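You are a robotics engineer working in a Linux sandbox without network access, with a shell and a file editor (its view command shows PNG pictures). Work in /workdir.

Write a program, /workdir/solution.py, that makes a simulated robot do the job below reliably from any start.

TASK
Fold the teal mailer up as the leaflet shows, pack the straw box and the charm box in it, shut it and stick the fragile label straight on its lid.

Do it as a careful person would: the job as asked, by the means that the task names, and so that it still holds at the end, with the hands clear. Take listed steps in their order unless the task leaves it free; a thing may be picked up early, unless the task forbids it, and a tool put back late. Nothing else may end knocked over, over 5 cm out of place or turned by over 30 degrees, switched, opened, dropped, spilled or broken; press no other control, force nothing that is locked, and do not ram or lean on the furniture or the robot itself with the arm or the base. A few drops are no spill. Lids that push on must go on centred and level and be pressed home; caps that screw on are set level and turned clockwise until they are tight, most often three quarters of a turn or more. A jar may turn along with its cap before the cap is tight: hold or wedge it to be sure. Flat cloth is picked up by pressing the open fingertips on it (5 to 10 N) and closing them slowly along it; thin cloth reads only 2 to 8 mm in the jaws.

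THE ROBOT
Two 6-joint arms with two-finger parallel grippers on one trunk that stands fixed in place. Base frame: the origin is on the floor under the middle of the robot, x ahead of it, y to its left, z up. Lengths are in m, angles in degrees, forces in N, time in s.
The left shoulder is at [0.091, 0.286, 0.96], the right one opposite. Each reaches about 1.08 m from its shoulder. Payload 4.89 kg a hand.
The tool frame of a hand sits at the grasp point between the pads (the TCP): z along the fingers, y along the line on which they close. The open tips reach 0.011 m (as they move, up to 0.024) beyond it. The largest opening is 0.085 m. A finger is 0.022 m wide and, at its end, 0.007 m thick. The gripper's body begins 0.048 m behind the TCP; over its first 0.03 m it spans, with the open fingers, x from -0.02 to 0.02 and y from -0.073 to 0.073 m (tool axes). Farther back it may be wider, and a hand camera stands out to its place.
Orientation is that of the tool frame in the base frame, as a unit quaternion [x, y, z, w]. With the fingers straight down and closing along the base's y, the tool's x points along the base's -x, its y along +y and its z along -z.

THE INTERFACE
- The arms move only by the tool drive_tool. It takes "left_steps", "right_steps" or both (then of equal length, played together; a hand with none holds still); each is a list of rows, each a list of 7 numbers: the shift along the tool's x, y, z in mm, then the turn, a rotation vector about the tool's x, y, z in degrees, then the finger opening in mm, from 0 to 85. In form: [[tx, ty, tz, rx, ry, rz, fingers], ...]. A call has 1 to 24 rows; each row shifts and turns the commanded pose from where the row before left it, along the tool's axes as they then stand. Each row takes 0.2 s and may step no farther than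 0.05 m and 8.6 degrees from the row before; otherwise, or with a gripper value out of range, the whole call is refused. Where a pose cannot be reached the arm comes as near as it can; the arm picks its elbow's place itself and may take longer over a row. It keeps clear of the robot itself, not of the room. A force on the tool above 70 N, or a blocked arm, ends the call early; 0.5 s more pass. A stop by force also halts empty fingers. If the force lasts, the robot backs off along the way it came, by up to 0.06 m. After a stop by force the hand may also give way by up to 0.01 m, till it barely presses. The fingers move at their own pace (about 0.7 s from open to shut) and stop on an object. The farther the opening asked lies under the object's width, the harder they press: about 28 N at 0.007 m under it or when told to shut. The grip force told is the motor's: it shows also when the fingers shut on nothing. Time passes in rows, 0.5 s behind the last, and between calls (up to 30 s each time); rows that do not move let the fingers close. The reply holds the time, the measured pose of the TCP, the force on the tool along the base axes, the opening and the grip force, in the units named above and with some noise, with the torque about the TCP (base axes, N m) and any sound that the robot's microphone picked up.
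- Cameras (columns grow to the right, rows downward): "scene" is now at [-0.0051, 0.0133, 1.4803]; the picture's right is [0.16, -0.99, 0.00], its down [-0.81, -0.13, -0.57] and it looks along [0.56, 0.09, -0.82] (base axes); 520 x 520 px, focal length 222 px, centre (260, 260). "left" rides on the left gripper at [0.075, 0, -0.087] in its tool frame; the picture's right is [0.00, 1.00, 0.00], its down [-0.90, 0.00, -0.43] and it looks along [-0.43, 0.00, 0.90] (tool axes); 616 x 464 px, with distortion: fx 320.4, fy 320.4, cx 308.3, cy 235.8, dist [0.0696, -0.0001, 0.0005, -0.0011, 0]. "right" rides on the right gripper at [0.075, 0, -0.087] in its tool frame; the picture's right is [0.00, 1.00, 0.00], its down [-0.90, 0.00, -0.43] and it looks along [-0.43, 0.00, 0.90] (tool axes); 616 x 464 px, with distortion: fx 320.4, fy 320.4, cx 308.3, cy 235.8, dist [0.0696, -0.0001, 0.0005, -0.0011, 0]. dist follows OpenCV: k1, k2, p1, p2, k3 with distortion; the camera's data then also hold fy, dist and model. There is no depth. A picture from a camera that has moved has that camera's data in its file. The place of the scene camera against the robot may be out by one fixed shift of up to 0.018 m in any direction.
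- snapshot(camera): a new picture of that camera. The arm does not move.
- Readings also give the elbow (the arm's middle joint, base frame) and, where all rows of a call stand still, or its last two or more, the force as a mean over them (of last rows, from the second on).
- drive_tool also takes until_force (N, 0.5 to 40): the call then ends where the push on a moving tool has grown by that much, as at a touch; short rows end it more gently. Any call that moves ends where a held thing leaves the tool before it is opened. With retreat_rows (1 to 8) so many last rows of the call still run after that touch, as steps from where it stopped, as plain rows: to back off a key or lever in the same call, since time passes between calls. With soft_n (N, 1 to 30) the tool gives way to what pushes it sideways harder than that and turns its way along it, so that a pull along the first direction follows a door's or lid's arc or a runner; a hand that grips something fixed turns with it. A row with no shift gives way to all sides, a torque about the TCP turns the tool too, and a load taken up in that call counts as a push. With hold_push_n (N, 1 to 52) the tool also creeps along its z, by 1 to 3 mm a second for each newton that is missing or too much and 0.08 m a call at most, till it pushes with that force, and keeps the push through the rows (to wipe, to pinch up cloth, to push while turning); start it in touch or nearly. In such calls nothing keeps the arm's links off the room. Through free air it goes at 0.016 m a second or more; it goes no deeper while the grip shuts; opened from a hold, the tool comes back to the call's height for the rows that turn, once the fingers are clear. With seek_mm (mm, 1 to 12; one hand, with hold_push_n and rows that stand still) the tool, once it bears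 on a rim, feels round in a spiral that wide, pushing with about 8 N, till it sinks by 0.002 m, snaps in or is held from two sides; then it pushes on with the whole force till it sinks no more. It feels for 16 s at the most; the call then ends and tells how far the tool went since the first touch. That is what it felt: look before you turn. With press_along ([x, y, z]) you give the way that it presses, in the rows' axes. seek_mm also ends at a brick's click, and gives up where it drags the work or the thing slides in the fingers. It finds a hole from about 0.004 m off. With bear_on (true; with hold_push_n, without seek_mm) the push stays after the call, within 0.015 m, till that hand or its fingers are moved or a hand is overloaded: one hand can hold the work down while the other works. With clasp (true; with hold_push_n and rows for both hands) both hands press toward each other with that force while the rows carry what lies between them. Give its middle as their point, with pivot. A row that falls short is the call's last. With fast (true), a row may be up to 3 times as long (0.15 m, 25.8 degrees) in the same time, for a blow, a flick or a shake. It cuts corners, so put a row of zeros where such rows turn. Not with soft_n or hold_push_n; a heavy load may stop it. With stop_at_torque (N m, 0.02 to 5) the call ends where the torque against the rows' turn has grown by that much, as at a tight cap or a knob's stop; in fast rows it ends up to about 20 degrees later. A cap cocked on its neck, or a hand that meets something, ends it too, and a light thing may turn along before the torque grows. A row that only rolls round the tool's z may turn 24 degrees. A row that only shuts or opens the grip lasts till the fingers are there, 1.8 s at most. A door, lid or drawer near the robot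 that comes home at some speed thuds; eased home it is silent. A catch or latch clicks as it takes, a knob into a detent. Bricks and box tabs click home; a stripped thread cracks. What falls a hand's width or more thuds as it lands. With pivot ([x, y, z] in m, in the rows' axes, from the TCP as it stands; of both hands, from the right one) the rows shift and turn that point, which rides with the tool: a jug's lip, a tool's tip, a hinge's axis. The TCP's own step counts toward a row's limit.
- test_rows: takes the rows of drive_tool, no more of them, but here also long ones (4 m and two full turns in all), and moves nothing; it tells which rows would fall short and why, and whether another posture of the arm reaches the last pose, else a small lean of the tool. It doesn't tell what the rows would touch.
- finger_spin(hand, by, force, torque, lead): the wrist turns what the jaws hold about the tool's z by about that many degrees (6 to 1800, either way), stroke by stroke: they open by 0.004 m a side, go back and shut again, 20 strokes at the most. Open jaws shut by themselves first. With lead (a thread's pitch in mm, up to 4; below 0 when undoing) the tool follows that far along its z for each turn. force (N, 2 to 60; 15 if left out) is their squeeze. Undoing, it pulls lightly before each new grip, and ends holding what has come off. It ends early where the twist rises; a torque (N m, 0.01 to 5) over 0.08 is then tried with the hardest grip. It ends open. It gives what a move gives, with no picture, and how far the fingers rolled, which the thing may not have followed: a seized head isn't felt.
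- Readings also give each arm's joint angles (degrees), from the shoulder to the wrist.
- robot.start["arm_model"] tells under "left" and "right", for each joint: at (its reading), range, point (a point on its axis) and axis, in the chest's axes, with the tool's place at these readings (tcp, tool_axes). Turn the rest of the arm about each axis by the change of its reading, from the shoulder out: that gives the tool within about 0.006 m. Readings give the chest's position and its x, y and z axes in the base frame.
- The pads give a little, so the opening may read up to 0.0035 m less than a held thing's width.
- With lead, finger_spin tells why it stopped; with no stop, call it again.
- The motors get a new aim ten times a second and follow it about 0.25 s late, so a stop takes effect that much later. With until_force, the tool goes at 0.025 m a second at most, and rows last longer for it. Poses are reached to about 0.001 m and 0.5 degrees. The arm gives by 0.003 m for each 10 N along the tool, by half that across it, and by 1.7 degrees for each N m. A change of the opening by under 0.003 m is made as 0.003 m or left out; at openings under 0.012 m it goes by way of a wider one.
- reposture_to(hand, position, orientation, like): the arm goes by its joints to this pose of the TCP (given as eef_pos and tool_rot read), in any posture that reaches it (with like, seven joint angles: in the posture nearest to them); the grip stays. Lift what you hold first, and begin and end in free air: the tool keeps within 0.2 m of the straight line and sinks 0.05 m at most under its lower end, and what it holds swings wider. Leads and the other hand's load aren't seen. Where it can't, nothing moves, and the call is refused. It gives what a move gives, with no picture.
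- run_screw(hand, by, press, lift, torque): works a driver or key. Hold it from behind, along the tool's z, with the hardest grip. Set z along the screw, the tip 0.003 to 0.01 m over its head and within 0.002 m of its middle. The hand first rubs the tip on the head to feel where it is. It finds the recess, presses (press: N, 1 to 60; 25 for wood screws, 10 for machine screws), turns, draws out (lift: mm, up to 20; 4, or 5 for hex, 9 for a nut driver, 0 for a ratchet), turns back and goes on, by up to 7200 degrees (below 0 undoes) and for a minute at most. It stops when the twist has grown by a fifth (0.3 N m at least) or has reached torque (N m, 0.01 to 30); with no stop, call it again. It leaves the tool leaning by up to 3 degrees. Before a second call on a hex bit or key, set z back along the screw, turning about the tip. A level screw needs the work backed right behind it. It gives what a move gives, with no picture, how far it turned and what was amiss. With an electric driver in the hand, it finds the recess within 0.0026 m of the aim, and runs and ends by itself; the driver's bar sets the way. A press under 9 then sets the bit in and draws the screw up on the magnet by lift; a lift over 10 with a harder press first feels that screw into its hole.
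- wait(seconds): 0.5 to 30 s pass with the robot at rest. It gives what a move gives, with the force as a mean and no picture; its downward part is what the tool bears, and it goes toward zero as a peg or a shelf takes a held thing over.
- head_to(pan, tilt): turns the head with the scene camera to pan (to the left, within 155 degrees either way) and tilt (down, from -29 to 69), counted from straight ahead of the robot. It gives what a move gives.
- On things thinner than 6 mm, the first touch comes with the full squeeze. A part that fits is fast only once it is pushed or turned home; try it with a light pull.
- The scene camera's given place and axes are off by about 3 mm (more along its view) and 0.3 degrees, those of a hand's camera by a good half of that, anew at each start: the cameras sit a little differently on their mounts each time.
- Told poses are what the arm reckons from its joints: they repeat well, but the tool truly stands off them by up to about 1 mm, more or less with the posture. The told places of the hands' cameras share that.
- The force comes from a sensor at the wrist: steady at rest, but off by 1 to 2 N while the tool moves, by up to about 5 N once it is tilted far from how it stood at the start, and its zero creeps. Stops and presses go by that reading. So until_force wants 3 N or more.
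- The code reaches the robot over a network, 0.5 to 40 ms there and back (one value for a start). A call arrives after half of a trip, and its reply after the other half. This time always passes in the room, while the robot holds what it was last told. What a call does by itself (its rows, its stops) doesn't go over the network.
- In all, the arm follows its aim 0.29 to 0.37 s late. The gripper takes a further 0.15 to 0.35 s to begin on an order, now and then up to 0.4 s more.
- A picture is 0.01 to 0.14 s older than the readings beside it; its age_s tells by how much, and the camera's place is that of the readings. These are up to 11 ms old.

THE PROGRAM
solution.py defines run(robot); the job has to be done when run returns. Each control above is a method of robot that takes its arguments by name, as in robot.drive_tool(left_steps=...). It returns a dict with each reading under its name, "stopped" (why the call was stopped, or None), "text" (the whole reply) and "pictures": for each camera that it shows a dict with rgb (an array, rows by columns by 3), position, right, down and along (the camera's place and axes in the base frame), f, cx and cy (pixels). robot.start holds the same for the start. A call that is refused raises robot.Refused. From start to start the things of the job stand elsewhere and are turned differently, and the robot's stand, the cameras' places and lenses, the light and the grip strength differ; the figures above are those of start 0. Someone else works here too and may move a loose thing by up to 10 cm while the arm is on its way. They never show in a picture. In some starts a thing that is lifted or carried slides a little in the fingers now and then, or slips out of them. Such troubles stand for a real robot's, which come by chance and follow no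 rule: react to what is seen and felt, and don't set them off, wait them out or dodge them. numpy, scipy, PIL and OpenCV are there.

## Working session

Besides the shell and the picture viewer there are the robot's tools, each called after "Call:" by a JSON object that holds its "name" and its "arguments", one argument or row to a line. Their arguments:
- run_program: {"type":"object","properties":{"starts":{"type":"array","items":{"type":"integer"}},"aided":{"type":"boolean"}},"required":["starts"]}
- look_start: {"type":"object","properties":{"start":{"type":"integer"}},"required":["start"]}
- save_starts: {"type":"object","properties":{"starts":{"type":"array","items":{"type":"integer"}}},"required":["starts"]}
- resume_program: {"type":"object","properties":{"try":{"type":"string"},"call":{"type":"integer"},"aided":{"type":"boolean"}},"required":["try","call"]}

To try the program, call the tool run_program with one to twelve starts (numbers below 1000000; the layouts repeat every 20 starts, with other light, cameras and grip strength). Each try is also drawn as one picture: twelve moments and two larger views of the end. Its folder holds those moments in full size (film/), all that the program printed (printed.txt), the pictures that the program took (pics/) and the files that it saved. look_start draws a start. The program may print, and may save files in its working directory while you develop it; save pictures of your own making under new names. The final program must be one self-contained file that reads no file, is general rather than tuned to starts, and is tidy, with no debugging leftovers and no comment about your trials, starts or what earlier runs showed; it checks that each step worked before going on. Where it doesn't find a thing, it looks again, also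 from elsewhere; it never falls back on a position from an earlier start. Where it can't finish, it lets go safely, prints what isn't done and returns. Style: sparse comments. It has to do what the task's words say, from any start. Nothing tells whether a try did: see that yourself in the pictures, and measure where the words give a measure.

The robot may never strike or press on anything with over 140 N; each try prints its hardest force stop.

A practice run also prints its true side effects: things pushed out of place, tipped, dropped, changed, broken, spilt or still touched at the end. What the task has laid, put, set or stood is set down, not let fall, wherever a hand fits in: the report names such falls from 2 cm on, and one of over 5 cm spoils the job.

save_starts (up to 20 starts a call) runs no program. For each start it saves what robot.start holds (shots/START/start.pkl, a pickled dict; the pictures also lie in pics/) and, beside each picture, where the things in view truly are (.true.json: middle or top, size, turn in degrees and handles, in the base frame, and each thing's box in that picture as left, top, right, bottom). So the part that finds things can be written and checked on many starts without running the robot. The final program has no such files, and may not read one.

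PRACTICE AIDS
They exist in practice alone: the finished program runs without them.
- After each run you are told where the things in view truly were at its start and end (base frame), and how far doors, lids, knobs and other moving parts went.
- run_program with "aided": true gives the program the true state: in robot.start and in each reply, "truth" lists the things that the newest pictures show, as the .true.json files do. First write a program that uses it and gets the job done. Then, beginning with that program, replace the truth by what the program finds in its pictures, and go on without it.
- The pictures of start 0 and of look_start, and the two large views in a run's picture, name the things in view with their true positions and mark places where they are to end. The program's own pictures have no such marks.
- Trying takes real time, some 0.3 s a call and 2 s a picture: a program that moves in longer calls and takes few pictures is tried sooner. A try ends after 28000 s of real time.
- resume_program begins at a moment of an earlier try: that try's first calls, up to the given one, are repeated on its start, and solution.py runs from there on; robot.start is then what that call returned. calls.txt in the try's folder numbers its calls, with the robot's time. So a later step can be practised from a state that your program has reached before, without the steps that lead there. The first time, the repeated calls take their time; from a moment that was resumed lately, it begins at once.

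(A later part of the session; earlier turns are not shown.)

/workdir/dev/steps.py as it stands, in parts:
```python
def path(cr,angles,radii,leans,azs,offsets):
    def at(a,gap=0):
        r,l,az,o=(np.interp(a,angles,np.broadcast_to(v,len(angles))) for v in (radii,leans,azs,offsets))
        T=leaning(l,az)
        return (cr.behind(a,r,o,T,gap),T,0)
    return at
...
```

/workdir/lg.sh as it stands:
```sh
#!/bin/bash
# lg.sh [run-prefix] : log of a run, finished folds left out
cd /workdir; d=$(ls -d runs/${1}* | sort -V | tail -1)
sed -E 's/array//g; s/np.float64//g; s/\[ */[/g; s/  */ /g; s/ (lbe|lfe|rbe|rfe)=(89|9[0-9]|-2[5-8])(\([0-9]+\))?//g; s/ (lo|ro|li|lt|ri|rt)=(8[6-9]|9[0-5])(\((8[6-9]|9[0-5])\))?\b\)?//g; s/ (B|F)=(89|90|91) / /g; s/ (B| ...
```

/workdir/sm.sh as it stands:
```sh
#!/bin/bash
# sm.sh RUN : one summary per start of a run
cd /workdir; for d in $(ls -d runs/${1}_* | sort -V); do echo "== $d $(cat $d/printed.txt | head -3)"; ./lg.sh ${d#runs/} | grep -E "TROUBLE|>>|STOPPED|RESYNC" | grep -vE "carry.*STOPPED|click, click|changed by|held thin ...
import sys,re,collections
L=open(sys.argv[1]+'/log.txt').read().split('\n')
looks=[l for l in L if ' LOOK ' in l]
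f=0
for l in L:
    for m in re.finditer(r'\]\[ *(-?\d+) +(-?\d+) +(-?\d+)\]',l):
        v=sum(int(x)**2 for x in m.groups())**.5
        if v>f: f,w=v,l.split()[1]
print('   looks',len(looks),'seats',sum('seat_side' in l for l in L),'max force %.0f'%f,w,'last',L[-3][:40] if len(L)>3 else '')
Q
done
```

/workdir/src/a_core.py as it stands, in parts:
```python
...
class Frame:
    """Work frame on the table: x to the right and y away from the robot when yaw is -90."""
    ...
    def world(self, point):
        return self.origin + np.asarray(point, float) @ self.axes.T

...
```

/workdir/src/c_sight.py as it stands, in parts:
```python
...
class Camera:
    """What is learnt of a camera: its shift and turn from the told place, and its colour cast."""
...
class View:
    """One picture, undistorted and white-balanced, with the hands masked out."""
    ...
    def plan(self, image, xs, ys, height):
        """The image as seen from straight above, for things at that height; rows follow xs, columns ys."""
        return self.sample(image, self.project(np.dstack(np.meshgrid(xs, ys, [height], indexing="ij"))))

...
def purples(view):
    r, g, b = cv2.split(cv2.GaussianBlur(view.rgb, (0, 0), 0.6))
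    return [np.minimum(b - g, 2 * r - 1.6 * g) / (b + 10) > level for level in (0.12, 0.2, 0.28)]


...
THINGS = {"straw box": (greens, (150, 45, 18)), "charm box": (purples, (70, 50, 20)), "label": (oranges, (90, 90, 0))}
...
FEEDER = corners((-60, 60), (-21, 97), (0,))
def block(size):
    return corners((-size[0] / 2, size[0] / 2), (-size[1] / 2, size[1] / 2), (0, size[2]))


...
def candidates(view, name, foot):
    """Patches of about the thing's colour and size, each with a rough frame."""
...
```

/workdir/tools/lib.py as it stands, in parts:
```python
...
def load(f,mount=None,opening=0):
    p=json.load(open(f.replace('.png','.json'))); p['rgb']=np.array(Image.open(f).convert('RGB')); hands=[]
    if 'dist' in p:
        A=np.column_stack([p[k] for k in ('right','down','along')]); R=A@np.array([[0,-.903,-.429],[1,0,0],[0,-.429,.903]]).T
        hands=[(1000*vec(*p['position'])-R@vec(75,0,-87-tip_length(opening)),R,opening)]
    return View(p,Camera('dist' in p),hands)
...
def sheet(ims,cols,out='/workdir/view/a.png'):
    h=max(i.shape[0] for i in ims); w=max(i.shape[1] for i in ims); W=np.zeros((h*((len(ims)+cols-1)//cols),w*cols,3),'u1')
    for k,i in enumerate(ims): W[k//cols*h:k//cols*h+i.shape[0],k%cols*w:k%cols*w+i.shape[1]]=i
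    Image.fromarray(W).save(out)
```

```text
truly, at the start (base frame, m): teal mailer middle [0.696, -0.021, 0.741], turned -52.0 degrees; straw box middle [0.665, 0.379, 0.749], turned -69.0 degrees; teal mailer inside top [0.699, -0.018, 0.743], turned -52.0 degrees; charm box middle [0.787, 0.348, 0.75], turned -104.0 degrees; fragile label middle [0.724, -0.361, 0.815], turned -66.0 degrees; teal mailer front wall middle [0.618, -0.081, 0.741], turned to 0.0 degrees (shut 90.0, open 0.0); teal mailer left front ear middle [0.536, 0.026, 0.741], turned to -0.0 degrees (shut 90.0, open 0.0); teal mailer right front ear middle [0.702, -0.187, 0.741], turned to -0.0 degrees (shut 90.0, open 0.0); teal mailer left lid wing middle [0.778, 0.197, 0.741], turned to 0.0 degrees (shut 90.0, open 0.0); teal mailer left inner wall middle [0.566, 0.147, 0.741], turned to 0.0 degrees (shut 90.0, open 0.0); teal mailer left back ear middle [0.69, 0.146, 0.741], turned to 0.0 degrees (shut 90.0, open 0.0); teal mailer left wall top middle [0.588, 0.119, 0.741], turned to 0.0 degrees (shut 90.0, open 0.0); teal t-shirt middle [0.903, 0.539, 0.772], its own corners (two of the hem, then the upper outer ends) [[0.824, 0.535, 0.741], [0.896, 0.543, 0.741], [0.952, 0.441, 0.741], [0.848, 0.616, 0.741]], the middle of its top edge [0.987, 0.516, 0.745], 20% lying open; teal mailer left outer wall middle [0.61, 0.091, 0.741], turned to 0.0 degrees (shut 90.0, open 0.0); teal mailer right outer wall middle [0.783, -0.132, 0.741], turned to 0.0 degrees (shut 90.0, open 0.0); teal mailer right wall top middle [0.805, -0.16, 0.741], turned to 0.0 degrees (shut 90.0, open 0.0)
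truly, at the end (base frame, m): fragile label middle [0.62, 0.015, 0.806], turned -86.0 degrees; teal mailer right wall top middle [0.624, -0.072, 0.806], turned to 93.4 degrees (shut 90.0, open 0.0); teal mailer left wall top middle [0.612, 0.138, 0.806], turned to 91.5 degrees (shut 90.0, open 0.0); teal mailer right outer wall middle [0.624, -0.075, 0.774], turned to 89.6 degrees (shut 90.0, open 0.0); teal mailer right lid wing middle [0.624, -0.06, 0.78], turned to 98.2 degrees (shut 90.0, open 0.0); teal mailer left outer wall middle [0.612, 0.142, 0.774], turned to 89.6 degrees (shut 90.0, open 0.0); teal mailer right inner wall middle [0.624, -0.068, 0.774], turned to 86.0 degrees (shut 90.0, open 0.0); teal mailer left lid wing middle [0.613, 0.126, 0.78], turned to 99.6 degrees (shut 90.0, open 0.0); teal mailer left inner wall middle [0.612, 0.134, 0.774], turned to 87.8 degrees (shut 90.0, open 0.0); teal mailer lid middle [0.619, 0.033, 0.804], turned to 91.5 degrees (shut 90.0, open 0.0); teal mailer front wall middle [0.551, 0.029, 0.774], turned to 89.7 degrees (shut 90.0, open 0.0); teal mailer tuck flap middle [0.554, 0.03, 0.773], turned to 88.1 degrees (shut 90.0, open 0.0); teal mailer back wall middle [0.684, 0.037, 0.774], turned to 90.6 degrees (shut 90.0, open 0.0); label feeder middle [0.759, -0.346, 0.777], turned -66.0 degrees
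truly, parts that move: teal mailer front wall turns from 90 (shut) to 0 (open) degrees: 0 at the start, 0 to 139.2 on the way, 89.7 at the end; teal mailer left front ear turns from 90 (shut) to 0 (open) degrees: -0 at the start, -9 to 165 on the way, 89.6 at the end; teal mailer right front ear turns from 90 (shut) to 0 (open) degrees: -0 at the start, -9 to 163.2 on the way, 89.6 at the end; teal mailer left lid wing turns from 90 (shut) to 0 (open) degrees: 0 at the start, -0.1 to 169.5 on the way, 99.6 at the end; teal mailer left inner wall turns from 90 (shut) to 0 (open) degrees: 0 at the start, 0 to 110.5 on the way, 87.8 at the end; teal mailer left back ear turns from 90 (shut) to 0 (open) degrees: 0 at the start, -59.8 to 167.6 on the way, 89.6 at the end; teal mailer left wall top turns from 90 (shut) to 0 (open) degrees: 0 at the start, 0 to 98.2 on the way, 91.5 at the end; teal mailer left outer wall turns from 90 (shut) to 0 (open) degrees: 0 at the start, -0.1 to 90.7 on the way, 89.6 at the end

start 69: the program ran to its end; ended at 676 s after 341 calls; force stops 0; side effects: none; picture: runs/083_start69/film.png
truly, at the start (base frame, m): teal mailer middle [0.671, 0.025, 0.741], turned -83.0 degrees; straw box middle [0.688, 0.37, 0.749], turned -77.0 degrees; teal mailer inside top [0.675, 0.026, 0.743], turned -83.0 degrees; charm box middle [0.789, 0.32, 0.75], turned -86.0 degrees; fragile label middle [0.742, -0.39, 0.815], turned -83.0 degrees; teal mailer right front ear middle [0.59, -0.12, 0.741], turned to -0.0 degrees (shut 90.0, open 0.0); teal mailer right inner wall middle [0.696, -0.186, 0.741], turned to 0.0 degrees (shut 90.0, open 0.0); teal mailer right wall top middle [0.692, -0.151, 0.741], turned to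 0.0 degrees (shut 90.0, open 0.0); teal mailer left inner wall middle [0.646, 0.236, 0.741], turned to 0.0 degrees (shut 90.0, open 0.0); teal mailer right outer wall middle [0.687, -0.115, 0.741], turned to 0.0 degrees (shut 90.0, open 0.0); teal mailer left wall top middle [0.65, 0.201, 0.741], turned to 0.0 degrees (shut 90.0, open 0.0); teal mailer left front ear middle [0.558, 0.148, 0.741], turned to -0.0 degrees (shut 90.0, open 0.0); teal mailer left outer wall middle [0.655, 0.165, 0.741], turned to 0.0 degrees (shut 90.0, open 0.0); label feeder middle [0.78, -0.386, 0.777], turned -83.0 degrees; teal mailer front wall middle [0.573, 0.014, 0.741], turned to 0.0 degrees (shut 90.0, open 0.0); teal mailer right back ear middle [0.784, -0.098, 0.741], turned to 0.0 degrees (shut 90.0, open 0.0)
truly, at the end (base frame, m): fragile label middle [0.618, -0.017, 0.806], turned -89.0 degrees; teal mailer right wall top middle [0.62, -0.104, 0.806], turned to 93.5 degrees (shut 90.0, open 0.0); teal mailer left wall top middle [0.617, 0.107, 0.806], turned to 91.9 degrees (shut 90.0, open 0.0); teal mailer right outer wall middle [0.62, -0.107, 0.774], turned to 89.6 degrees (shut 90.0, open 0.0); teal mailer right lid wing middle [0.621, -0.091, 0.78], turned to 99.2 degrees (shut 90.0, open 0.0); teal mailer left outer wall middle [0.617, 0.11, 0.774], turned to 89.6 degrees (shut 90.0, open 0.0); teal mailer right inner wall middle [0.62, -0.1, 0.774], turned to 85.9 degrees (shut 90.0, open 0.0); teal mailer left lid wing middle [0.618, 0.095, 0.78], turned to 98.4 degrees (shut 90.0, open 0.0); teal mailer left inner wall middle [0.617, 0.103, 0.774], turned to 87.4 degrees (shut 90.0, open 0.0); teal mailer lid middle [0.62, 0.002, 0.804], turned to 91.5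 degrees (shut 90.0, open 0.0); teal mailer front wall middle [0.552, 0.001, 0.774], turned to 89.8 degrees (shut 90.0, open 0.0); teal mailer tuck flap middle [0.555, 0.001, 0.773], turned to 88.1 degrees (shut 90.0, open 0.0); teal mailer back wall middle [0.685, 0.003, 0.774], turned to 90.6 degrees (shut 90.0, open 0.0); label feeder middle [0.78, -0.386, 0.777], turned -83.0 degrees
truly, parts that move: teal mailer right front ear turns from 90 (shut) to 0 (open) degrees: -0 at the start, -9 to 165.5 on the way, 89.6 at the end; teal mailer right inner wall turns from 90 (shut) to 0 (open) degrees: 0 at the start, 0 to 110 on the way, 85.9 at the end; teal mailer right wall top turns from 90 (shut) to 0 (open) degrees: 0 at the start, -0.3 to 98.8 on the way, 93.5 at the end; teal mailer left inner wall turns from 90 (shut) to 0 (open) degrees: 0 at the start, -0.1 to 109.8 on the way, 87.4 at the end; teal mailer right outer wall turns from 90 (shut) to 0 (open) degrees: 0 at the start, -0.1 to 90.5 on the way, 89.6 at the end; teal mailer left wall top turns from 90 (shut) to 0 (open) degrees: 0 at the start, -0.1 to 97.4 on the way, 91.9 at the end; teal mailer left front ear turns from 90 (shut) to 0 (open) degrees: -0 at the start, -9 to 161.8 on the way, 89.6 at the end; teal mailer left outer wall turns from 90 (shut) to 0 (open) degrees: 0 at the start, -0.1 to 90.6 on the way, 89.6 at the end

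start 70: the program ran to its end; ended at 645 s after 325 calls; force stops 0; side effects: none; picture: runs/083_start70/film.png
truly, at the start (base frame, m): teal mailer middle [0.615, 0.034, 0.741], turned -86.0 degrees; straw box middle [0.575, 0.396, 0.749], turned -69.0 degrees; teal mailer inside top [0.619, 0.034, 0.743], turned -86.0 degrees; charm box middle [0.681, 0.387, 0.75], turned -96.0 degrees; fragile label middle [0.612, -0.296, 0.815], turned -103.0 degrees; label feeder middle [0.649, -0.305, 0.777], turned -103.0 degrees; teal mailer right inner wall middle [0.631, -0.178, 0.741], turned to 0.0 degrees (shut 90.0, open 0.0); teal mailer right wall top middle [0.629, -0.142, 0.741], turned to 0.0 degrees (shut 90.0, open 0.0); teal mailer right outer wall middle [0.626, -0.107, 0.741], turned to 0.0 degrees (shut 90.0, open 0.0); teal mailer right front ear middle [0.528, -0.108, 0.741], turned to -0.0 degrees (shut 90.0, open 0.0); teal mailer right back ear middle [0.723, -0.093, 0.741], turned to 0.0 degrees (shut 90.0, open 0.0); teal mailer left inner wall middle [0.599, 0.246, 0.741], turned to 0.0 degrees (shut 90.0, open 0.0); teal mailer left wall top middle [0.602, 0.21, 0.741], turned to 0.0 degrees (shut 90.0, open 0.0); teal mailer left outer wall middle [0.604, 0.175, 0.741], turned to 0.0 degrees (shut 90.0, open 0.0); teal mailer left back ear middle [0.702, 0.176, 0.741], turned to 0.0 degrees (shut 90.0, open 0.0); teal t-shirt middle [0.803, 0.589, 0.772], its own corners (two of the hem, then the upper outer ends) [[0.724, 0.585, 0.741], [0.796, 0.593, 0.741], [0.852, 0.491, 0.741], [0.748, 0.666, 0.741]], the middle of its top edge [0.887, 0.566, 0.745], 20% lying open
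truly, at the end (base frame, m): fragile label middle [0.514, 0.041, 0.806], turned -89.0 degrees; teal mailer right wall top middle [0.515, -0.045, 0.806], turned to 92.8 degrees (shut 90.0, open 0.0); teal mailer left wall top middle [0.508, 0.165, 0.807], turned to 78.9 degrees (shut 90.0, open 0.0); teal mailer right outer wall middle [0.515, -0.049, 0.774], turned to 89.6 degrees (shut 90.0, open 0.0); teal mailer left outer wall middle [0.508, 0.168, 0.774], turned to 89.7 degrees (shut 90.0, open 0.0); teal mailer left inner wall middle [0.508, 0.161, 0.776], turned to 100.3 degrees (shut 90.0, open 0.0); teal mailer right lid wing middle [0.515, -0.033, 0.78], turned to 98.6 degrees (shut 90.0, open 0.0); teal mailer right inner wall middle [0.515, -0.041, 0.774], turned to 86.6 degrees (shut 90.0, open 0.0); teal mailer left lid wing middle [0.509, 0.153, 0.78], turned to 99.1 degrees (shut 90.0, open 0.0); teal mailer lid middle [0.512, 0.06, 0.804], turned to 91.5 degrees (shut 90.0, open 0.0); teal mailer front wall middle [0.445, 0.058, 0.774], turned to 89.8 degrees (shut 90.0, open 0.0); teal mailer tuck flap middle [0.448, 0.058, 0.773], turned to 88.1 degrees (shut 90.0, open 0.0); label feeder middle [0.649, -0.305, 0.777], turned -103.0 degrees; teal mailer back wall middle [0.578, 0.062, 0.774], turned to 90.6 degrees (shut 90.0, open 0.0)
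truly, parts that move: teal mailer right inner wall turns from 90 (shut) to 0 (open) degrees: 0 at the start, 0 to 109.9 on the way, 86.6 at the end; teal mailer right wall top turns from 90 (shut) to 0 (open) degrees: 0 at the start, -0.2 to 98.1 on the way, 92.8 at the end; teal mailer right outer wall turns from 90 (shut) to 0 (open) degrees: 0 at the start, -0.1 to 90.5 on the way, 89.6 at the end; teal mailer right front ear turns from 90 (shut) to 0 (open) degrees: -0 at the start, -9 to 163.6 on the way, 89.6 at the end; teal mailer right back ear turns from 90 (shut) to 0 (open) degrees: 0 at the start, -56.7 to 164.7 on the way, 89.6 at the end; teal mailer left inner wall turns from 90 (shut) to 0 (open) degrees: 0 at the start, 0 to 118.7 on the way, 100.3 at the end; teal mailer left wall top turns from 90 (shut) to 0 (open) degrees: 0 at the start, 0 to 83.3 on the way, 78.9 at the end; teal mailer left outer wall turns from 90 (shut) to 0 (open) degrees: 0 at the start, -0.1 to 90.6 on the way, 89.7 at the end

start 71: the program ran to its end; ended at 635 s after 314 calls; force stops 0; side effects: none; picture: runs/083_start71/film.png
truly, at the start (base frame, m): teal mailer middle [0.559, -0.089, 0.741], turned -92.0 degrees; straw box middle [0.583, 0.241, 0.749], turned -104.0 degrees; teal mailer inside top [0.563, -0.089, 0.743], turned -92.0 degrees; charm box middle [0.675, 0.219, 0.75], turned -96.0 degrees; fragile label middle [0.595, -0.451, 0.815], turned -75.0 degrees; teal mailer right back ear middle [0.651, -0.227, 0.741], turned to 0.0 degrees (shut 90.0, open 0.0); teal mailer right wall top middle [0.551, -0.265, 0.741], turned to 0.0 degrees (shut 90.0, open 0.0); teal mailer right inner wall middle [0.55, -0.301,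 0.741], turned to 0.0 degrees (shut 90.0, open 0.0); teal mailer right outer wall middle [0.553, -0.229, 0.741], turned to 0.0 degrees (shut 90.0, open 0.0); label feeder middle [0.632, -0.441, 0.777], turned -75.0 degrees; teal mailer right lid wing middle [0.751, -0.218, 0.741], turned to 0.0 degrees (shut 90.0, open 0.0); teal mailer right front ear middle [0.455, -0.219, 0.741], turned to -0.0 degrees (shut 90.0, open 0.0); teal mailer back wall middle [0.658, -0.093, 0.741], turned to -0.0 degrees (shut 90.0, open 0.0); teal mailer left inner wall middle [0.567, 0.123, 0.741], turned to 0.0 degrees (shut 90.0, open 0.0); teal t-shirt middle [0.803, 0.439, 0.772], its own corners (two of the hem, then the upper outer ends) [[0.724, 0.435, 0.741], [0.796, 0.443, 0.741], [0.852, 0.341, 0.741], [0.748, 0.516, 0.741]], the middle of its top edge [0.887, 0.416, 0.745], 20% lying open; teal mailer lid middle [0.755, -0.097, 0.741], turned to 0.0 degrees (shut 90.0, open 0.0)
truly, at the end (base frame, m): fragile label middle [0.521, -0.12, 0.806], turned -91.0 degrees; teal mailer right wall top middle [0.521, -0.207, 0.806], turned to 92.8 degrees (shut 90.0, open 0.0); teal mailer left wall top middle [0.52, 0.003, 0.806], turned to 92.5 degrees (shut 90.0, open 0.0); teal mailer right outer wall middle [0.521, -0.21, 0.774], turned to 89.6 degrees (shut 90.0, open 0.0); teal mailer left outer wall middle [0.52, 0.007, 0.774], turned to 89.6 degrees (shut 90.0, open 0.0); teal mailer right lid wing middle [0.521, -0.195, 0.78], turned to 99.4 degrees (shut 90.0, open 0.0); teal mailer right inner wall middle [0.521, -0.203, 0.774], turned to 86.6 degrees (shut 90.0, open 0.0); teal mailer left lid wing middle [0.52, -0.008, 0.78], turned to 98.3 degrees (shut 90.0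, open 0.0); teal mailer left inner wall middle [0.52, 0.0, 0.774], turned to 86.9 degrees (shut 90.0, open 0.0); teal mailer lid middle [0.521, -0.102, 0.804], turned to 91.5 degrees (shut 90.0, open 0.0); label feeder middle [0.632, -0.441, 0.777], turned -75.0 degrees; teal mailer front wall middle [0.453, -0.102, 0.774], turned to 89.4 degrees (shut 90.0, open 0.0); teal mailer tuck flap middle [0.457, -0.102, 0.773], turned to 88.1 degrees (shut 90.0, open 0.0); teal mailer back wall middle [0.586, -0.101, 0.774], turned to 90.6 degrees (shut 90.0, open 0.0)
truly, parts that move: teal mailer right back ear turns from 90 (shut) to 0 (open) degrees: 0 at the start, -65.6 to 167 on the way, 89.6 at the end; teal mailer right wall top turns from 90 (shut) to 0 (open) degrees: 0 at the start, -0.3 to 98.7 on the way, 92.8 at the end; teal mailer right inner wall turns from 90 (shut) to 0 (open) degrees: 0 at the start, 0 to 108.3 on the way, 86.6 at the end; teal mailer right outer wall turns from 90 (shut) to 0 (open) degrees: 0 at the start, -0.1 to 90.5 on the way, 89.6 at the end; teal mailer right lid wing turns from 90 (shut) to 0 (open) degrees: 0 at the start, 0 to 168.7 on the way, 99.4 at the end; teal mailer right front ear turns from 90 (shut) to 0 (open) degrees: -0 at the start, -10.5 to 164.1 on the way, 89.6 at the end; teal mailer back wall turns from 90 (shut) to 0 (open) degrees: -0 at the start, -0 to 158.5 on the way, 90.6 at the end; teal mailer left inner wall turns from 90 (shut) to 0 (open) degrees: 0 at the start, 0 to 110 on the way, 86.9 at the end
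```

```bash
cd /workdir; ./sm.sh 083 | cut -c1-150; ./lg.sh 083_start61 | sed -n 1,32p | cut -c1-170
```

```text
== runs/083_start60 
#130 RESYNC left [0.1 -0.3 1.3] 0.3
#278 RESYNC left [-0.6 0.1 -1.5] 0.1
   looks 25 seats 11 max force 33 fold_back:978 last #329 LOOK label_on_lid:1458 moved [-0.1 
== runs/083_start61 Stopped: the back is not folded (stopped in row 3 (right hand): the force on the tool passed its limit at 70 N (the readings are f
#46 RESYNC left [-1.4 0.3 0.7] 0.4
 >> 55 stopped in row 3 (right hand): the force on the tool passed its limit at 70 N (the readings are from after the stop); the commanded pose is now
#55 break_back:915 STOPPED | l[25 100 7][-2 -2 5] w35.3/1 r[29 -145 5][1 -2 4] w0.0/18 | [0 -1 1] -1 t0 
#55 TROUBLE Failed('stopped in row 3 (right hand): the force on the tool passed its limit at 70 N (the readings are from after the stop); the commande
#62 RESYNC left [0.3 -0.2 -2.1] 0.2
 >> 88 stopped in row 3 (right hand): the force on the tool passed its limit at 70 N (the readings are from after the stop); the commanded pose is now
#88 break_back:915 STOPPED | l[25 99 7][-2 -2 5] w35.3/1 r[29 -144 5][1 -3 4] w0.0/18 | [0 -2 1] 
#88 TROUBLE Failed('stopped in row 3 (right hand): the force on the tool passed its limit at 70 N (the readings are from after the stop); the commande
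#95 RESYNC left [0.5 -0.3 -2.5] 0.2
#95 RESYNC right [0.4 -0.2 -1.2] 0.3
#98 TROUBLE Failed('the back is not folded (stopped in row 3 (right hand): the force on the tool passed its limit at 70 N (the readings are from after
   looks 6 seats 0 max force 53 break_back:914 last #104 withdraw:730 | l[-206  -55  200][-1
== runs/083_start62 
#120 RESYNC left [0.8 -1.2 0.8] 0.4
#261 RESYNC right [1.4 0.2 -0.5] 0.2
#274 RESYNC left [-0.1 -0.2 -1.4] 0.4
   looks 25 seats 9 max force 29 fold_back:978 last #326 LOOK label_on_lid:1458 moved [ 1.6 
== runs/083_start63 
#71 RESYNC left [0.4 -0.9 0.9] 0.2
#287 RESYNC right [1.3 1.2 -0.5] 0.4
   looks 25 seats 10 max force 33 fold_back:978 last #329 LOOK label_on_lid:1458 moved [0.2 0
== runs/083_start64 Stopped: the charm box was not found. Not done: packing, wings and tuck flap, shutting, label.
#223 RESYNC left [-0.9 1.1 -0.1] 0.6
#240 TROUBLE Failed('the charm box is not in the jaws') ['move_box', 'carry']
#262 TROUBLE Failed('the charm box was not found') ['pack_boxes', 'pack', 'search', 'search']
   looks 19 seats 8 max force 32 fold_back:978 last #268 withdraw:730 | l[-204  -56  200][0 
== runs/083_start65 
#130 RESYNC left [0.1 -0.6 -1.4] 0.3
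#141 RESYNC left [0.4 -0.5 1.3] 0.2
   looks 25 seats 8 max force 31 fold_back:978 last #329 LOOK label_on_lid:1458 moved [1.7 0
== runs/083_start66 
#71 RESYNC left [-0.4 -1.3 -0.3] 0.5
#88 RESYNC left [1.3 0.9 0.2] 0.4
#112 RESYNC right [1.1 -0.6 -0.9] 0.3
#286 RESYNC left [1.2 -0.8 0.2] 0.2
   looks 25 seats 9 max force 32 fold_back:978 last #328 LOOK label_on_lid:1458 moved [-0.8 
== runs/083_start67 
#99 RESYNC right [-0.7 0.7 -1.2] 0.6
#173 RESYNC left [0.5 -0.5 -1.2] 0.4
#252 RESYNC left [-1.2 -0.7 -0.4] 0.3
   looks 25 seats 8 max force 28 fold_back:978 last #327 LOOK label_on_lid:1458 moved [ 2.9 
== runs/083_start68 
#276 RESYNC left [1.5 -1. 0.2] 0.2
#316 RESYNC left [-0.3 0.4 1.7] 0.2
   looks 24 seats 15 max force 30 fold_back:978 last #319 LOOK label_on_lid:1458 moved [ 0.7 
== runs/083_start69 
#102 RESYNC left [-0.3 -1.3 0.5] 0.3
#102 RESYNC right [1.5 0.4 -1.1] 0.4
#122 RESYNC right [-1.7 0.5 0.4] 0.3
#261 RESYNC left [-1.2 -0.2 -0.9] 0.5
#278 RESYNC left [1. 0.2 0.9] 0.3
   looks 27 seats 8 max force 35 fold_back:978 last #341 LOOK label_on_lid:1458 moved [1.  0
== runs/083_start70 
#187 RESYNC right [-0.1 0.8 0.7] 0.8
#249 RESYNC left [-0.6 0.8 -1.5] 0.3
   looks 25 seats 8 max force 32 fold_back:978 last #325 LOOK label_on_lid:1458 moved [0.8 0
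== runs/083_start71 
#271 RESYNC left [-0.1 -0.7 -1.4] 0.3
#271 RESYNC right [0.8 1.2 -1. ] 0.6
#284 RESYNC right [0.6 -1.3 1. ] 0.4
   looks 24 seats 8 max force 34 fold_back:978 last #314 LOOK label_on_lid:1458 moved [ 1.3 
#1 survey:761 | l[-275 -56 240][0 -1 0] w0.0/19 r[205 -55 240][0 0 0] w0.0/18 | [-28 -87 1] 14 t0 
#5 slide:841 | l[-182 85 110][0 0 0] w0.0/18 r[182 -85 111][0 0 0] w0.0/18 | [-1 1 6] 
#6 slide:841 | l[-182 85 60][0 1 0] w0.0/18 r[182 -85 60][0 0 0] w0.0/17 | [-1 1 6] 
#9 LOOK slide:843 moved [-2.7 0.1] 0.4 err [2 0 6] -1 t0 sup ['190/194', '38/39', '52/52'] 0.5s | B=3(-0) lo=3(0) lt=2(0) rfe=-3(-0)
#10 slide:848 | l[-182 85 6][0 0 0] w0.0/18 r[182 -85 6][0 0 0] w0.0/18 | [2 0 6] -1 t0 
#11 slide:856 | l[-182 85 4][-1 -2 10] w0.0/18 r[182 -85 4][0 -2 11] w0.0/18 | [2 0 6] -1 t0 
#12 slide:860 | l[-179 82 4][-4 4 8] w0.0/18 r[179 -81 4][5 -6 13] w0.0/18 | [2 0 6] -1 t0 
#13 slide:864 | l[-168 235 4][-1 -8 12] w0.0/18 r[136 -9 4][7 -3 11] w0.0/18 | [-18 104 7] -12 t0 
#14 slide:865 | l[-173 242 110][0 0 0] w0.0/18 r[137 -15 110][1 0 0] w0.0/18 | [-18 104 7] -12 t0 
#15 park:660 | l[-205 -55 200][-1 0 -1] w0.0/17 r[205 -55 200][0 0 0] w0.0/18 | [-4 -4 1] 3 t0 
#18 LOOK bring_to_edge:1471 moved [-6.4 -2.2] 2.7 err [2 -2 1] sup ['251/252', '182/189', '177/182'] 0.7s | F=-2(0) rbe=-2(0) T=-2
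#22 calibrate:880 | l[-150 39 170][1 0 0] w0.0/18 r[150 41 170][0 0 0] w0.0/18 | [2 -2 1] 
#25 calibrate:880 | l[-150 19 170][0 1 0] w0.0/18 r[150 20 170][0 0 0] w0.0/18 | [2 -2 1] 
#28 calibrate:880 | l[-191 -41 170][0 0 0] w0.0/18 r[190 -40 170][0 1 0] w0.0/18 | [2 -2 1] 
#31 park:660 | l[-205 -56 200][-1 0 -2] w0.0/19 r[205 -55 200][0 0 0] w0.0/18 | [2 -2 1] 
#32 break_back:912 | l[-24 96 120][-2 0 -1] w34.7/0 r[30 -148 102][0 0 -1] w0.0/18 | [0 0 1] 
#33 hold:695 | l[25 97 14][-2 1 -1] w34.7/0 r[30 -147 102][1 0 -1] w0.0/18 | [0 0 1] 
#34 hold:700 | l[25 97 7][-7 -1 13] w36.1/2 r[30 -148 102][1 1 -1] w0.0/18 | [0 0 0] 
#35 hold:702 | l[25 97 7][-2 1 20] w36.7/3 r[30 -148 102][1 0 -1] w0.0/18 | [0 0 1] 
#36 break_back:914 | l[25 96 7][-1 1 19] w36.7/3 r[30 -147 5][9 -6 51] w0.0/18 | [0 0 1] 
#37 break_back:915 | l[25 97 7][-2 0 20] w36.7/3 r[31 -35 159][0 1 0] w0.0/18 | [0 0 1] 
#38 wait | l[25 97 7][-2 0 20] w36.7/3 r[31 -35 159][0 1 0] w0.0/18 | [0 0 1] 
#39 break_back:917 | l[25 97 7][-2 0 21] w36.7/3 r[205 -55 201][0 0 0] w0.0/18 | [0 0 1] 
#40 let_go:715 | l[25 97 149][-1 1 -2] w39.5/0 r[205 -54 200][0 0 1] w0.0/18 | [0 0 1] 
#41 park:660 | l[-205 -56 200][-1 0 -1] w0.0/18 r[205 -54 200][0 0 0] w0.0/18 | [0 0 1] 
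#42 hold_floor:926 | l[-206 -56 200][-1 0 -1] w0.0/18 r[75 -46 160][1 0 0] w19.9/0 | [0 0 1] 
#43 hold:695 | l[-205 -56 200][-1 0 -1] w0.0/18 r[75 -46 15][0 1 0] w19.9/0 | [0 0 1] 
#44 hold:700 | l[-205 -56 201][-1 1 -1] w0.0/18 r[75 -45 10][1 -2 9] w19.9/0 | [0 2 0] 
#45 hold:702 | l[-205 -56 201][-1 1 -1] w0.0/17 r[75 -45 9][1 -3 17] w19.9/1 | [0 2 0] 
#46 wait | l[-205 -56 201][-1 0 -1] w0.0/17 r[75 -45 9][1 -2 17] w19.9/0 | [0 2 0] 
#46 RESYNC left [-1.4 0.3 0.7] 0.4
#49 LOOK fold_to:1466 moved [-0.6 1.4] 0.1 err [1 1 0] sup ['190/191', '167/171', '46/49'] 0.9s | rbe=-2(0) ro=-2(0)
```

```bash
cd /workdir && cat tools/lib.py | head -50; ls runs/083_start61/pics | head; python3 -c "
import json; S=json.load(open('runs/083_start61/saves.json')); print([(k,v['edge']) for k,v in S.items()])"; ./lg.sh 083_start64 | sed -n '/#23[0-9] SPOT charm/,$p' | cut -c1-170 | head -24
```

```text
import sys,json,pickle,time,glob
src=''.join(open('/workdir/src/'+f).read() for f in ('a_core.py','b_card.py','c_sight.py'))
exec(src)
from PIL import Image
np.set_printoptions(suppress=True,precision=1,linewidth=200)
def hands_of(d):
    out=[]
    for h in HANDS:
        R=Rotation.from_quat(d[h+'_tool_rot']).as_matrix(); o=1000*d[h+'_gripper_width']; out.append((1000*vec(*d[h+'_eef_pos'])+R[:,2]*tip_length(o),R,o))
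    return out
def truth(s):
    T={}
    for c in ('scene','left','right'):
        for t in json.load(open(f'/workdir/shots/{s}/pics/000_{c}.true.json'))['things']: T[t['name']]=t
    return T
def load(f,mount=None,opening=0):
    p=json.load(open(f.replace('.png','.json'))); p['rgb']=np.array(Image.open(f).convert('RGB')); hands=[]
    if 'dist' in p:
        A=np.column_stack([p[k] for k in ('right','down','along')]); R=A@np.array([[0,-.903,-.429],[1,0,0],[0,-.429,.903]]).T
        hands=[(1000*vec(*p['position'])-R@vec(75,0,-87-tip_length(opening)),R,opening)]
    return View(p,Camera('dist' in p),hands)
def draw(view,card,scale=1):
    im=np.clip(view.rgb*(0.6+0.4*view.clear[...,None]),0,255).astype('u1'); im=cv2.resize(im,None,fx=scale,fy=scale,interpolation=cv2.INTER_CUBIC)
    _,pt,px,n=card.edges(view)
    if len(px):
        ok=view.nearest_steps(pt,px,n,2)[1]
        for p,o in zip(px,ok): cv2.circle(im,tuple(int(v) for v in ((p+0.5)*scale-0.5)*16),16,(255,255,0) if o else (255,0,0),-1,cv2.LINE_AA,4)
    return im
def sheet(ims,cols,out='/workdir/view/a.png'):
    h=max(i.shape[0] for i in ims); w=max(i.shape[1] for i in ims); W=np.zeros((h*((len(ims)+cols-1)//cols),w*cols,3),'u1')
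    for k,i in enumerate(ims): W[k//cols*h:k//cols*h+i.shape[0],k%cols*w:k%cols*w+i.shape[1]]=i
    Image.fromarray(W).save(out)
000_left.json
000_left.png
000_right.json
000_right.png
000_scene.json
000_scene.png
002_scene.json
002_scene.png
003_left.json
003_left.png
[('9', 556.6093958477543), ('18', 556.6093958477543), ('49', 556.6093958477543), ('65', 556.6093958477543), ('82', 556.6093958477543), ('98', 556.6093958477543)]
#236 SPOT charm box (([-352.6, 156. , 0. ]), -8.0) true (([-351.6, 155. , 9.8]), -7.9, 0)
#237 move_box:1326 | l[-353 156 30][0 1 0] w85.2/0 r[207 -57 200][1 1 0] w0.0/32 | [2 -1 1]
#238 move_box:1327 | l[-353 156 9][0 1 0] w85.2/0 r[207 -57 200][0 0 0] w0.0/32 | [2 -1 1]
#239 carry:1312 | l[-353 156 8][0 1 0] w68.8/26 r[207 -57 200][1 0 0] w0.0/32 | [2 -1 1]
 >> 240 stopped in row 11 (left hand): the held thing left the tool; the commanded pose is now the measured one
#240 carry:1312 STOPPED | l[-146 -27 86][0 1 0] w61.6/0 r[206 -57 199][1 0 0] w0.0/32 | [2 -1 1]
#240 TROUBLE Failed('the charm box is not in the jaws') ['move_box', 'carry']
#241 withdraw:726 | l[-146 -28 88][0 1 0] w69.6/0 r[206 -57 199][1 0 0] w0.0/32 | [2 -1 1]
#242 withdraw:727 | l[-146 -27 138][0 0 0] w69.6/0 r[206 -57 199][0 1 0] w0.0/32 | [2 -1 1]
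#243 withdraw:728 | l[-146 -28 200][0 0 0] w69.6/0 r[206 -57 199][0 1 0] w0.0/32 | [2 -1 1]
#244 withdraw:727 | l[-146 -27 200][1 0 0] w69.6/0 r[222 -61 246][1 1 0] w0.0/32 | [2 -1 1]
#245 withdraw:728 | l[-146 -27 200][1 0 0] w69.6/0 r[222 -61 246][1 1 -1] w0.0/32 | [2 -1 1]
#246 withdraw:730 | l[-205 -55 200][0 0 0] w0.0/35 r[222 -61 246][1 1 0] w0.0/32 | [2 -1 1]
#247 withdraw:730 | l[-204 -55 200][0 0 0] w0.0/35 r[205 -55 200][1 1 0] w0.0/32 | [2 -1 1]
#250 LOOK pack:1363 moved [1.3 -1.1] -0.1 err [1 0 1] sup ['286/291', '52/64', '55/67'] 0.6s | F=90(86)(93)(86)(94)
#251 search:1271 | l[-206 -55 290][0 0 0] w0.0/35 r[203 -53 200][1 1 0] w0.0/31 | [1 0 1]
#252 view_from:1268 | l[-351 206 291][1 1 1] w0.0/35 r[204 -54 201][1 0 0] w0.0/31 | [1 0 1]
#254 view_from:1268 | l[-203 168 290][0 0 0] w0.0/34 r[204 -54 200][1 0 0] w0.0/32 | [1 0 1]
#256 view_from:1268 | l[-437 271 291][0 0 0] w0.0/34 r[204 -54 200][1 1 0] w0.0/32 | [1 0 1]
#258 view_from:1268 | l[-76 122 290][0 1 0] w0.0/34 r[204 -53 201][1 1 0] w0.0/32 | [1 0 1]
#260 view_from:1268 | l[-414 140 291][0 1 0] w0.0/34 r[204 -54 201][0 0 0] w0.0/32 | [1 0 1]
#262 search:1281 | l[-205 -54 200][0 0 1] w0.0/35 r[204 -54 201][0 0 0] w0.0/32 | [1 0 1]
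#262 TROUBLE Failed('the charm box was not found') ['pack_boxes', 'pack', 'search', 'search']
#263 withdraw:727 | l[-221 -59 247][0 0 0] w0.0/35 r[204 -53 200][0 0 -1] w0.0/31 | [1 0 1]
```

```bash
cd /workdir && cat > /tmp/s1.py <<'E'
exec(open('/workdir/tools/lib.py').read())
def shots(run):
    out=[]
    for s in pickle.load(open(f'/workdir/runs/{run}/shots.pkl','rb')):
        cam=Camera(s['camera']!='scene'); cam.mount[:]=s['mount']; cam.cast,cam.greys=s['cast']
        p={**s['picture'],'rgb':cv2.imdecode(s['picture']['rgb'],1)}
        out.append((s,lambda p=p,cam=cam,s=s:View(p,cam,s['hands'])))
    return out
E
cat /tmp/s1.py | tail -7 >> tools/lib.py; cat > /tmp/s2.py <<'E'
exec(open('/workdir/tools/lib.py').read())
ims=[]
for s,v in shots('083_start64'):
    if 252<s['n']<262:
        v=v(); im=np.clip(v.rgb*(0.6+0.4*v.clear[...,None]),0,255).astype('u1')
        m=purples(v); print(s['n'],[x.sum() for x in m],[(len(p),r.origin) for p,r in candidates(v,'charm box',755)])
        ims.append(im)
s,v=shots('083_start61')[1]; v=v(); ims.append(np.clip(v.rgb,0,255).astype('u1')[:464])
sheet(ims,3)
E
python3 /tmp/s2.py
```

```text
253 [np.int64(0), np.int64(0), np.int64(0)] []
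255 [np.int64(0), np.int64(0), np.int64(0)] []
257 [np.int64(0), np.int64(0), np.int64(0)] []
259 [np.int64(1389), np.int64(1209), np.int64(974)] []
261 [np.int64(1086), np.int64(906), np.int64(699)] []
```

View /workdir/view/a.png

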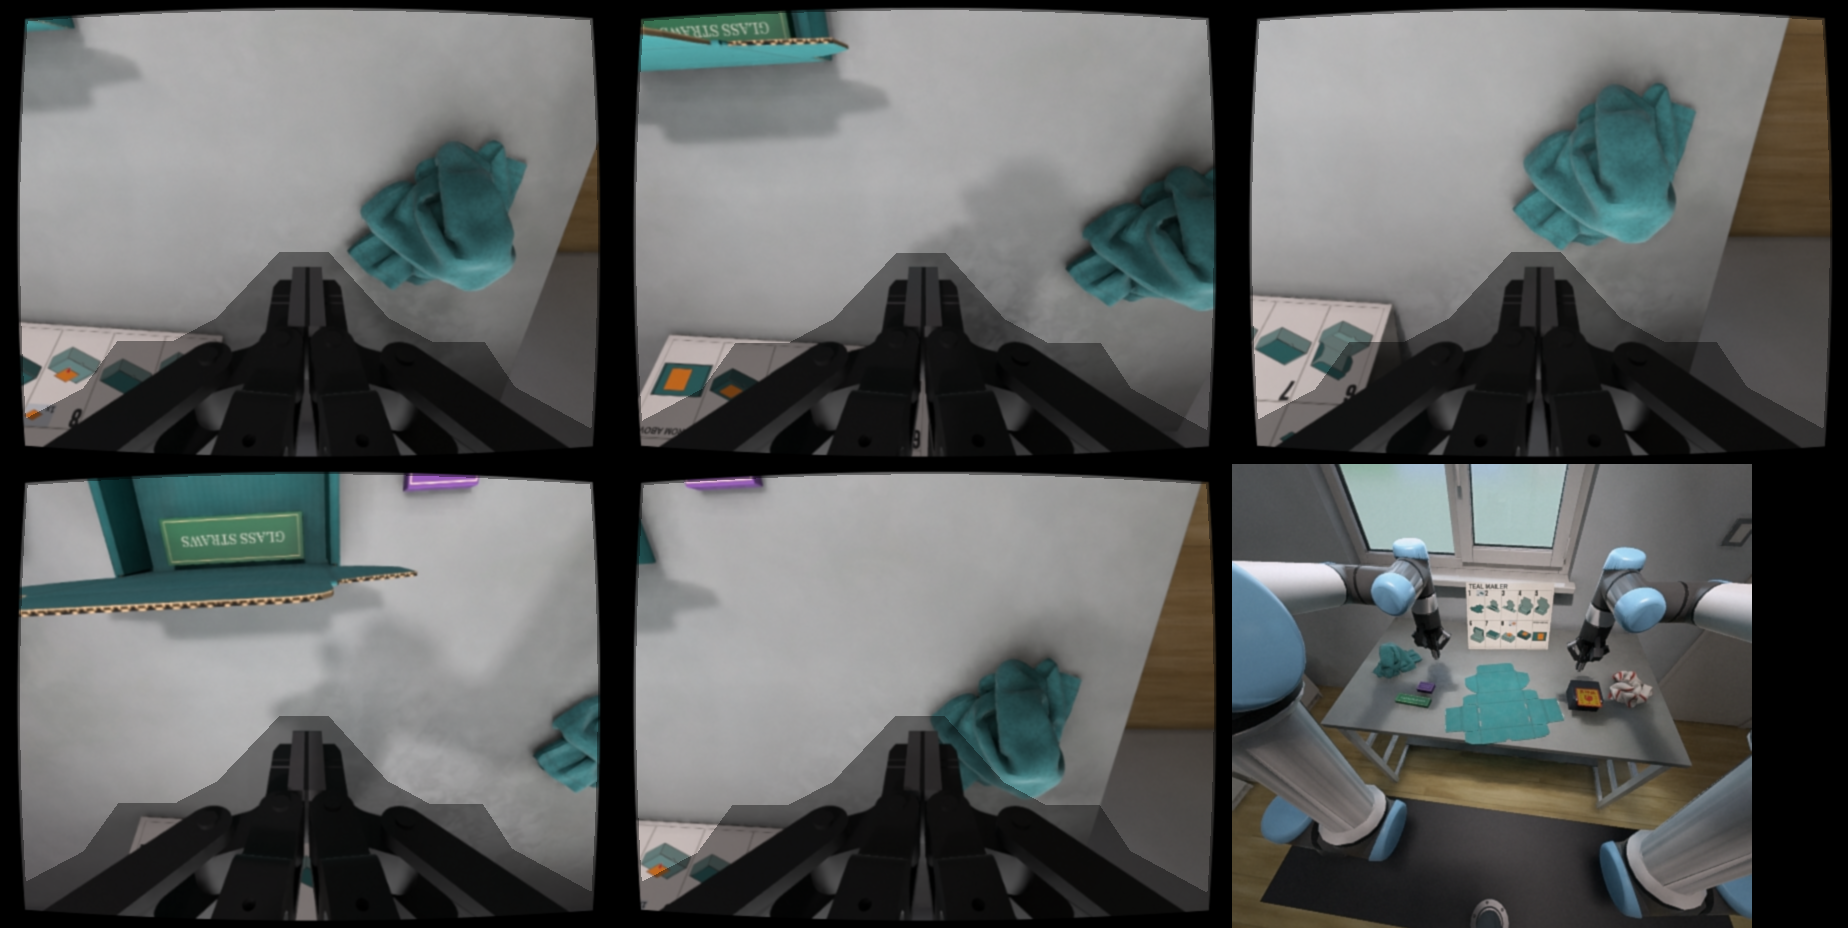

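```bash
cd /workdir && cat > tools/edge.py <<'E'
exec(open('/workdir/tools/lib.py').read())
import os,collections
R=collections.defaultdict(list)
for d in sorted(glob.glob('/workdir/runs/0[6-9]*')+glob.glob('/workdir/runs/1*')):
    if not os.path.exists(d+'/shots.pkl') or not os.path.exists(d+'/saves.json'): continue
    S=json.load(open(d+'/saves.json'))
    try: sh=shots(os.path.basename(d))
    except Exception as e: continue
    if not S or not sh or sh[0][0]['n']!=0: continue
    k=min(S,key=int); sv=S[k]; st=int(d.split('start')[1])
    s,v=[x for x in sh if x[0]['camera']=='scene'][1]; v=v(); v.camera.mount[:]=sv['mounts']['scene']
    frame=Frame(*sv['frame']); near=min(Frame(*t).world(FEEDER if n=='label' else block(THINGS[n][1]))[:,0].min() for n,t in sv['things'].items())
    xs, ys = frame.origin[0] - np.arange(0.0, 400), frame.origin[1] + np.arange(-450, 451, 10)
    light = np.log(v.plan(v.rgb.sum(2), xs, ys, frame.origin[2]) + 30)
    bare = v.plan(v.clear * (1 - cv2.dilate(v.teal, np.ones((5, 5)))), xs, ys, frame.origin[2]) > 0.99
    slopes = np.ma.array(ndimage.gaussian_filter1d(light, 2, 0, order=1), mask=~bare)
    sg = np.ma.median(slopes, 1).filled(0) * (bare.sum(1) > 12); strength=np.abs(sg)
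    peaks = np.flatnonzero((strength == ndimage.maximum_filter1d(strength, 11)) & (strength > 0.15 * strength.max()))
    agree=lambda p:(np.sign(sg[p])*slopes[p]>0.4*strength[p]).sum()/bare[p].sum()
    R[st%20].append('%d: e%.0f near%.0f m%.0f '%(st,sv['edge'],near,frame.origin[0])+' '.join('%.0f:%.0f/%.2f/%d'%(xs[p],1000*sg[p],agree(p),bare[p].sum()) for p in peaks[:3]))
for k in sorted(R):
    for l in list({x.split(':')[0]:x for x in R[k]}.values()): print(k,l)
E
python3 tools/edge.py
```

```text
0 0: e567 near680 m733 567:-64/1.00/81 549:-32/0.87/87 517:-18/0.71/91
0 20: e570 near679 m735 570:-60/1.00/80 551:-37/0.71/86 529:19/0.63/91
0 60: e569 near679 m733 568:-65/1.00/80 550:-34/0.78/85 533:-12/0.60/91
1 41: e417 near551 m562 558:14/0.62/39 414:-64/1.00/77 401:-48/0.84/80
1 61: e557 near551 m562 557:19/0.60/40 417:-73/1.00/76 374:-23/0.73/91
2 42: e566 near676 m711 566:-61/1.00/65 548:-39/0.76/67 534:9/0.71/68
2 62: e568 near677 m712 569:-67/1.00/65 552:-44/0.84/67 465:-17/0.74/91
3 23: e419 near527 m591 419:-109/1.00/81 406:-26/0.76/85
3 63: e420 near526 m591 419:-83/1.00/78 405:-48/0.89/84 264:17/0.73/91
4 44: e468 near607 m634 468:-77/1.00/75 452:-58/0.87/82 284:33/0.75/91
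4 64: e469 near609 m634 470:-92/1.00/75 454:-51/0.76/82 372:14/0.78/91
5 45: e516 near648 m706 516:-85/1.00/91 500:-29/0.91/91 429:-20/0.68/91
5 65: e516 near648 m707 517:-83/1.00/91 498:-29/0.89/91 427:-20/0.68/91
6 6: e370 near497 m548 370:-85/1.00/80 235:23/0.84/91 176:-46/0.87/91
6 46: e370 near498 m549 370:-93/1.00/82 242:20/0.77/91 176:-64/0.89/91
6 66: e368 near501 m548 368:-70/1.00/82 355:-28/0.76/87 342:-22/0.67/91
7 27: e515 near634 m767 516:-90/1.00/87 498:-35/0.81/91
7 67: e516 near636 m768 516:-80/0.98/88 501:-25/0.80/91 423:-36/0.70/91
8 48: e520 near620 m697 520:-93/1.00/73 499:-29/0.82/80 426:-18/0.59/91
8 68: e518 near616 m696 518:-79/1.00/75 502:-24/0.94/79 425:-20/0.76/91
9 49: e516 near645 m669 516:-75/1.00/91 496:-36/0.81/91
9 69: e516 near647 m671 516:-74/1.00/88 499:-25/0.81/91 424:-23/0.69/91
10 50: e418 near536 m616 417:-84/1.00/91 271:15/0.78/91
10 70: e418 near531 m616 419:-97/1.00/91 405:-35/0.74/91 268:27/0.70/91
11 11: e416 near542 m557 417:-80/1.00/73 404:-43/0.85/91 369:-18/0.67/91
11 31: e418 near541 m558 418:-110/1.00/76 404:-59/0.82/91 262:21/0.75/91
11 71: e417 near543 m557 418:-66/1.00/74 403:-40/0.88/91 259:22/0.76/91
12 52: e470 near598 m575 470:-62/1.00/57 455:-37/0.79/58 374:9/0.81/91
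13 33: e471 near584 m645 472:-93/1.00/67 458:-24/0.68/68 404:-21/0.73/82
14 54: e519 near630 m706 519:-87/1.00/91 501:-48/0.85/91 318:14/0.78/91
15 55: e519 near621 m665 520:-100/1.00/76 503:-61/0.71/91 487:-29/0.70/91
16 56: e518 near664 m698 519:-78/1.00/91 501:-79/0.80/91 431:-14/0.68/91
17 17: e569 near701 m770 569:-86/1.00/72 550:-33/0.78/79 532:-28/0.65/82
17 57: e566 near699 m769 567:-67/1.00/73 545:-36/0.65/80 532:26/0.63/81
18 18: e518 near622 m671 518:-74/0.99/79 503:-40/0.73/81 485:-20/0.73/91
18 38: e519 near621 m670 519:-56/1.00/78 500:-47/0.92/85 333:9/0.80/91
19 59: e471 near599 m721 470:-93/1.00/91 454:-63/0.85/91 403:-19/0.70/91
```

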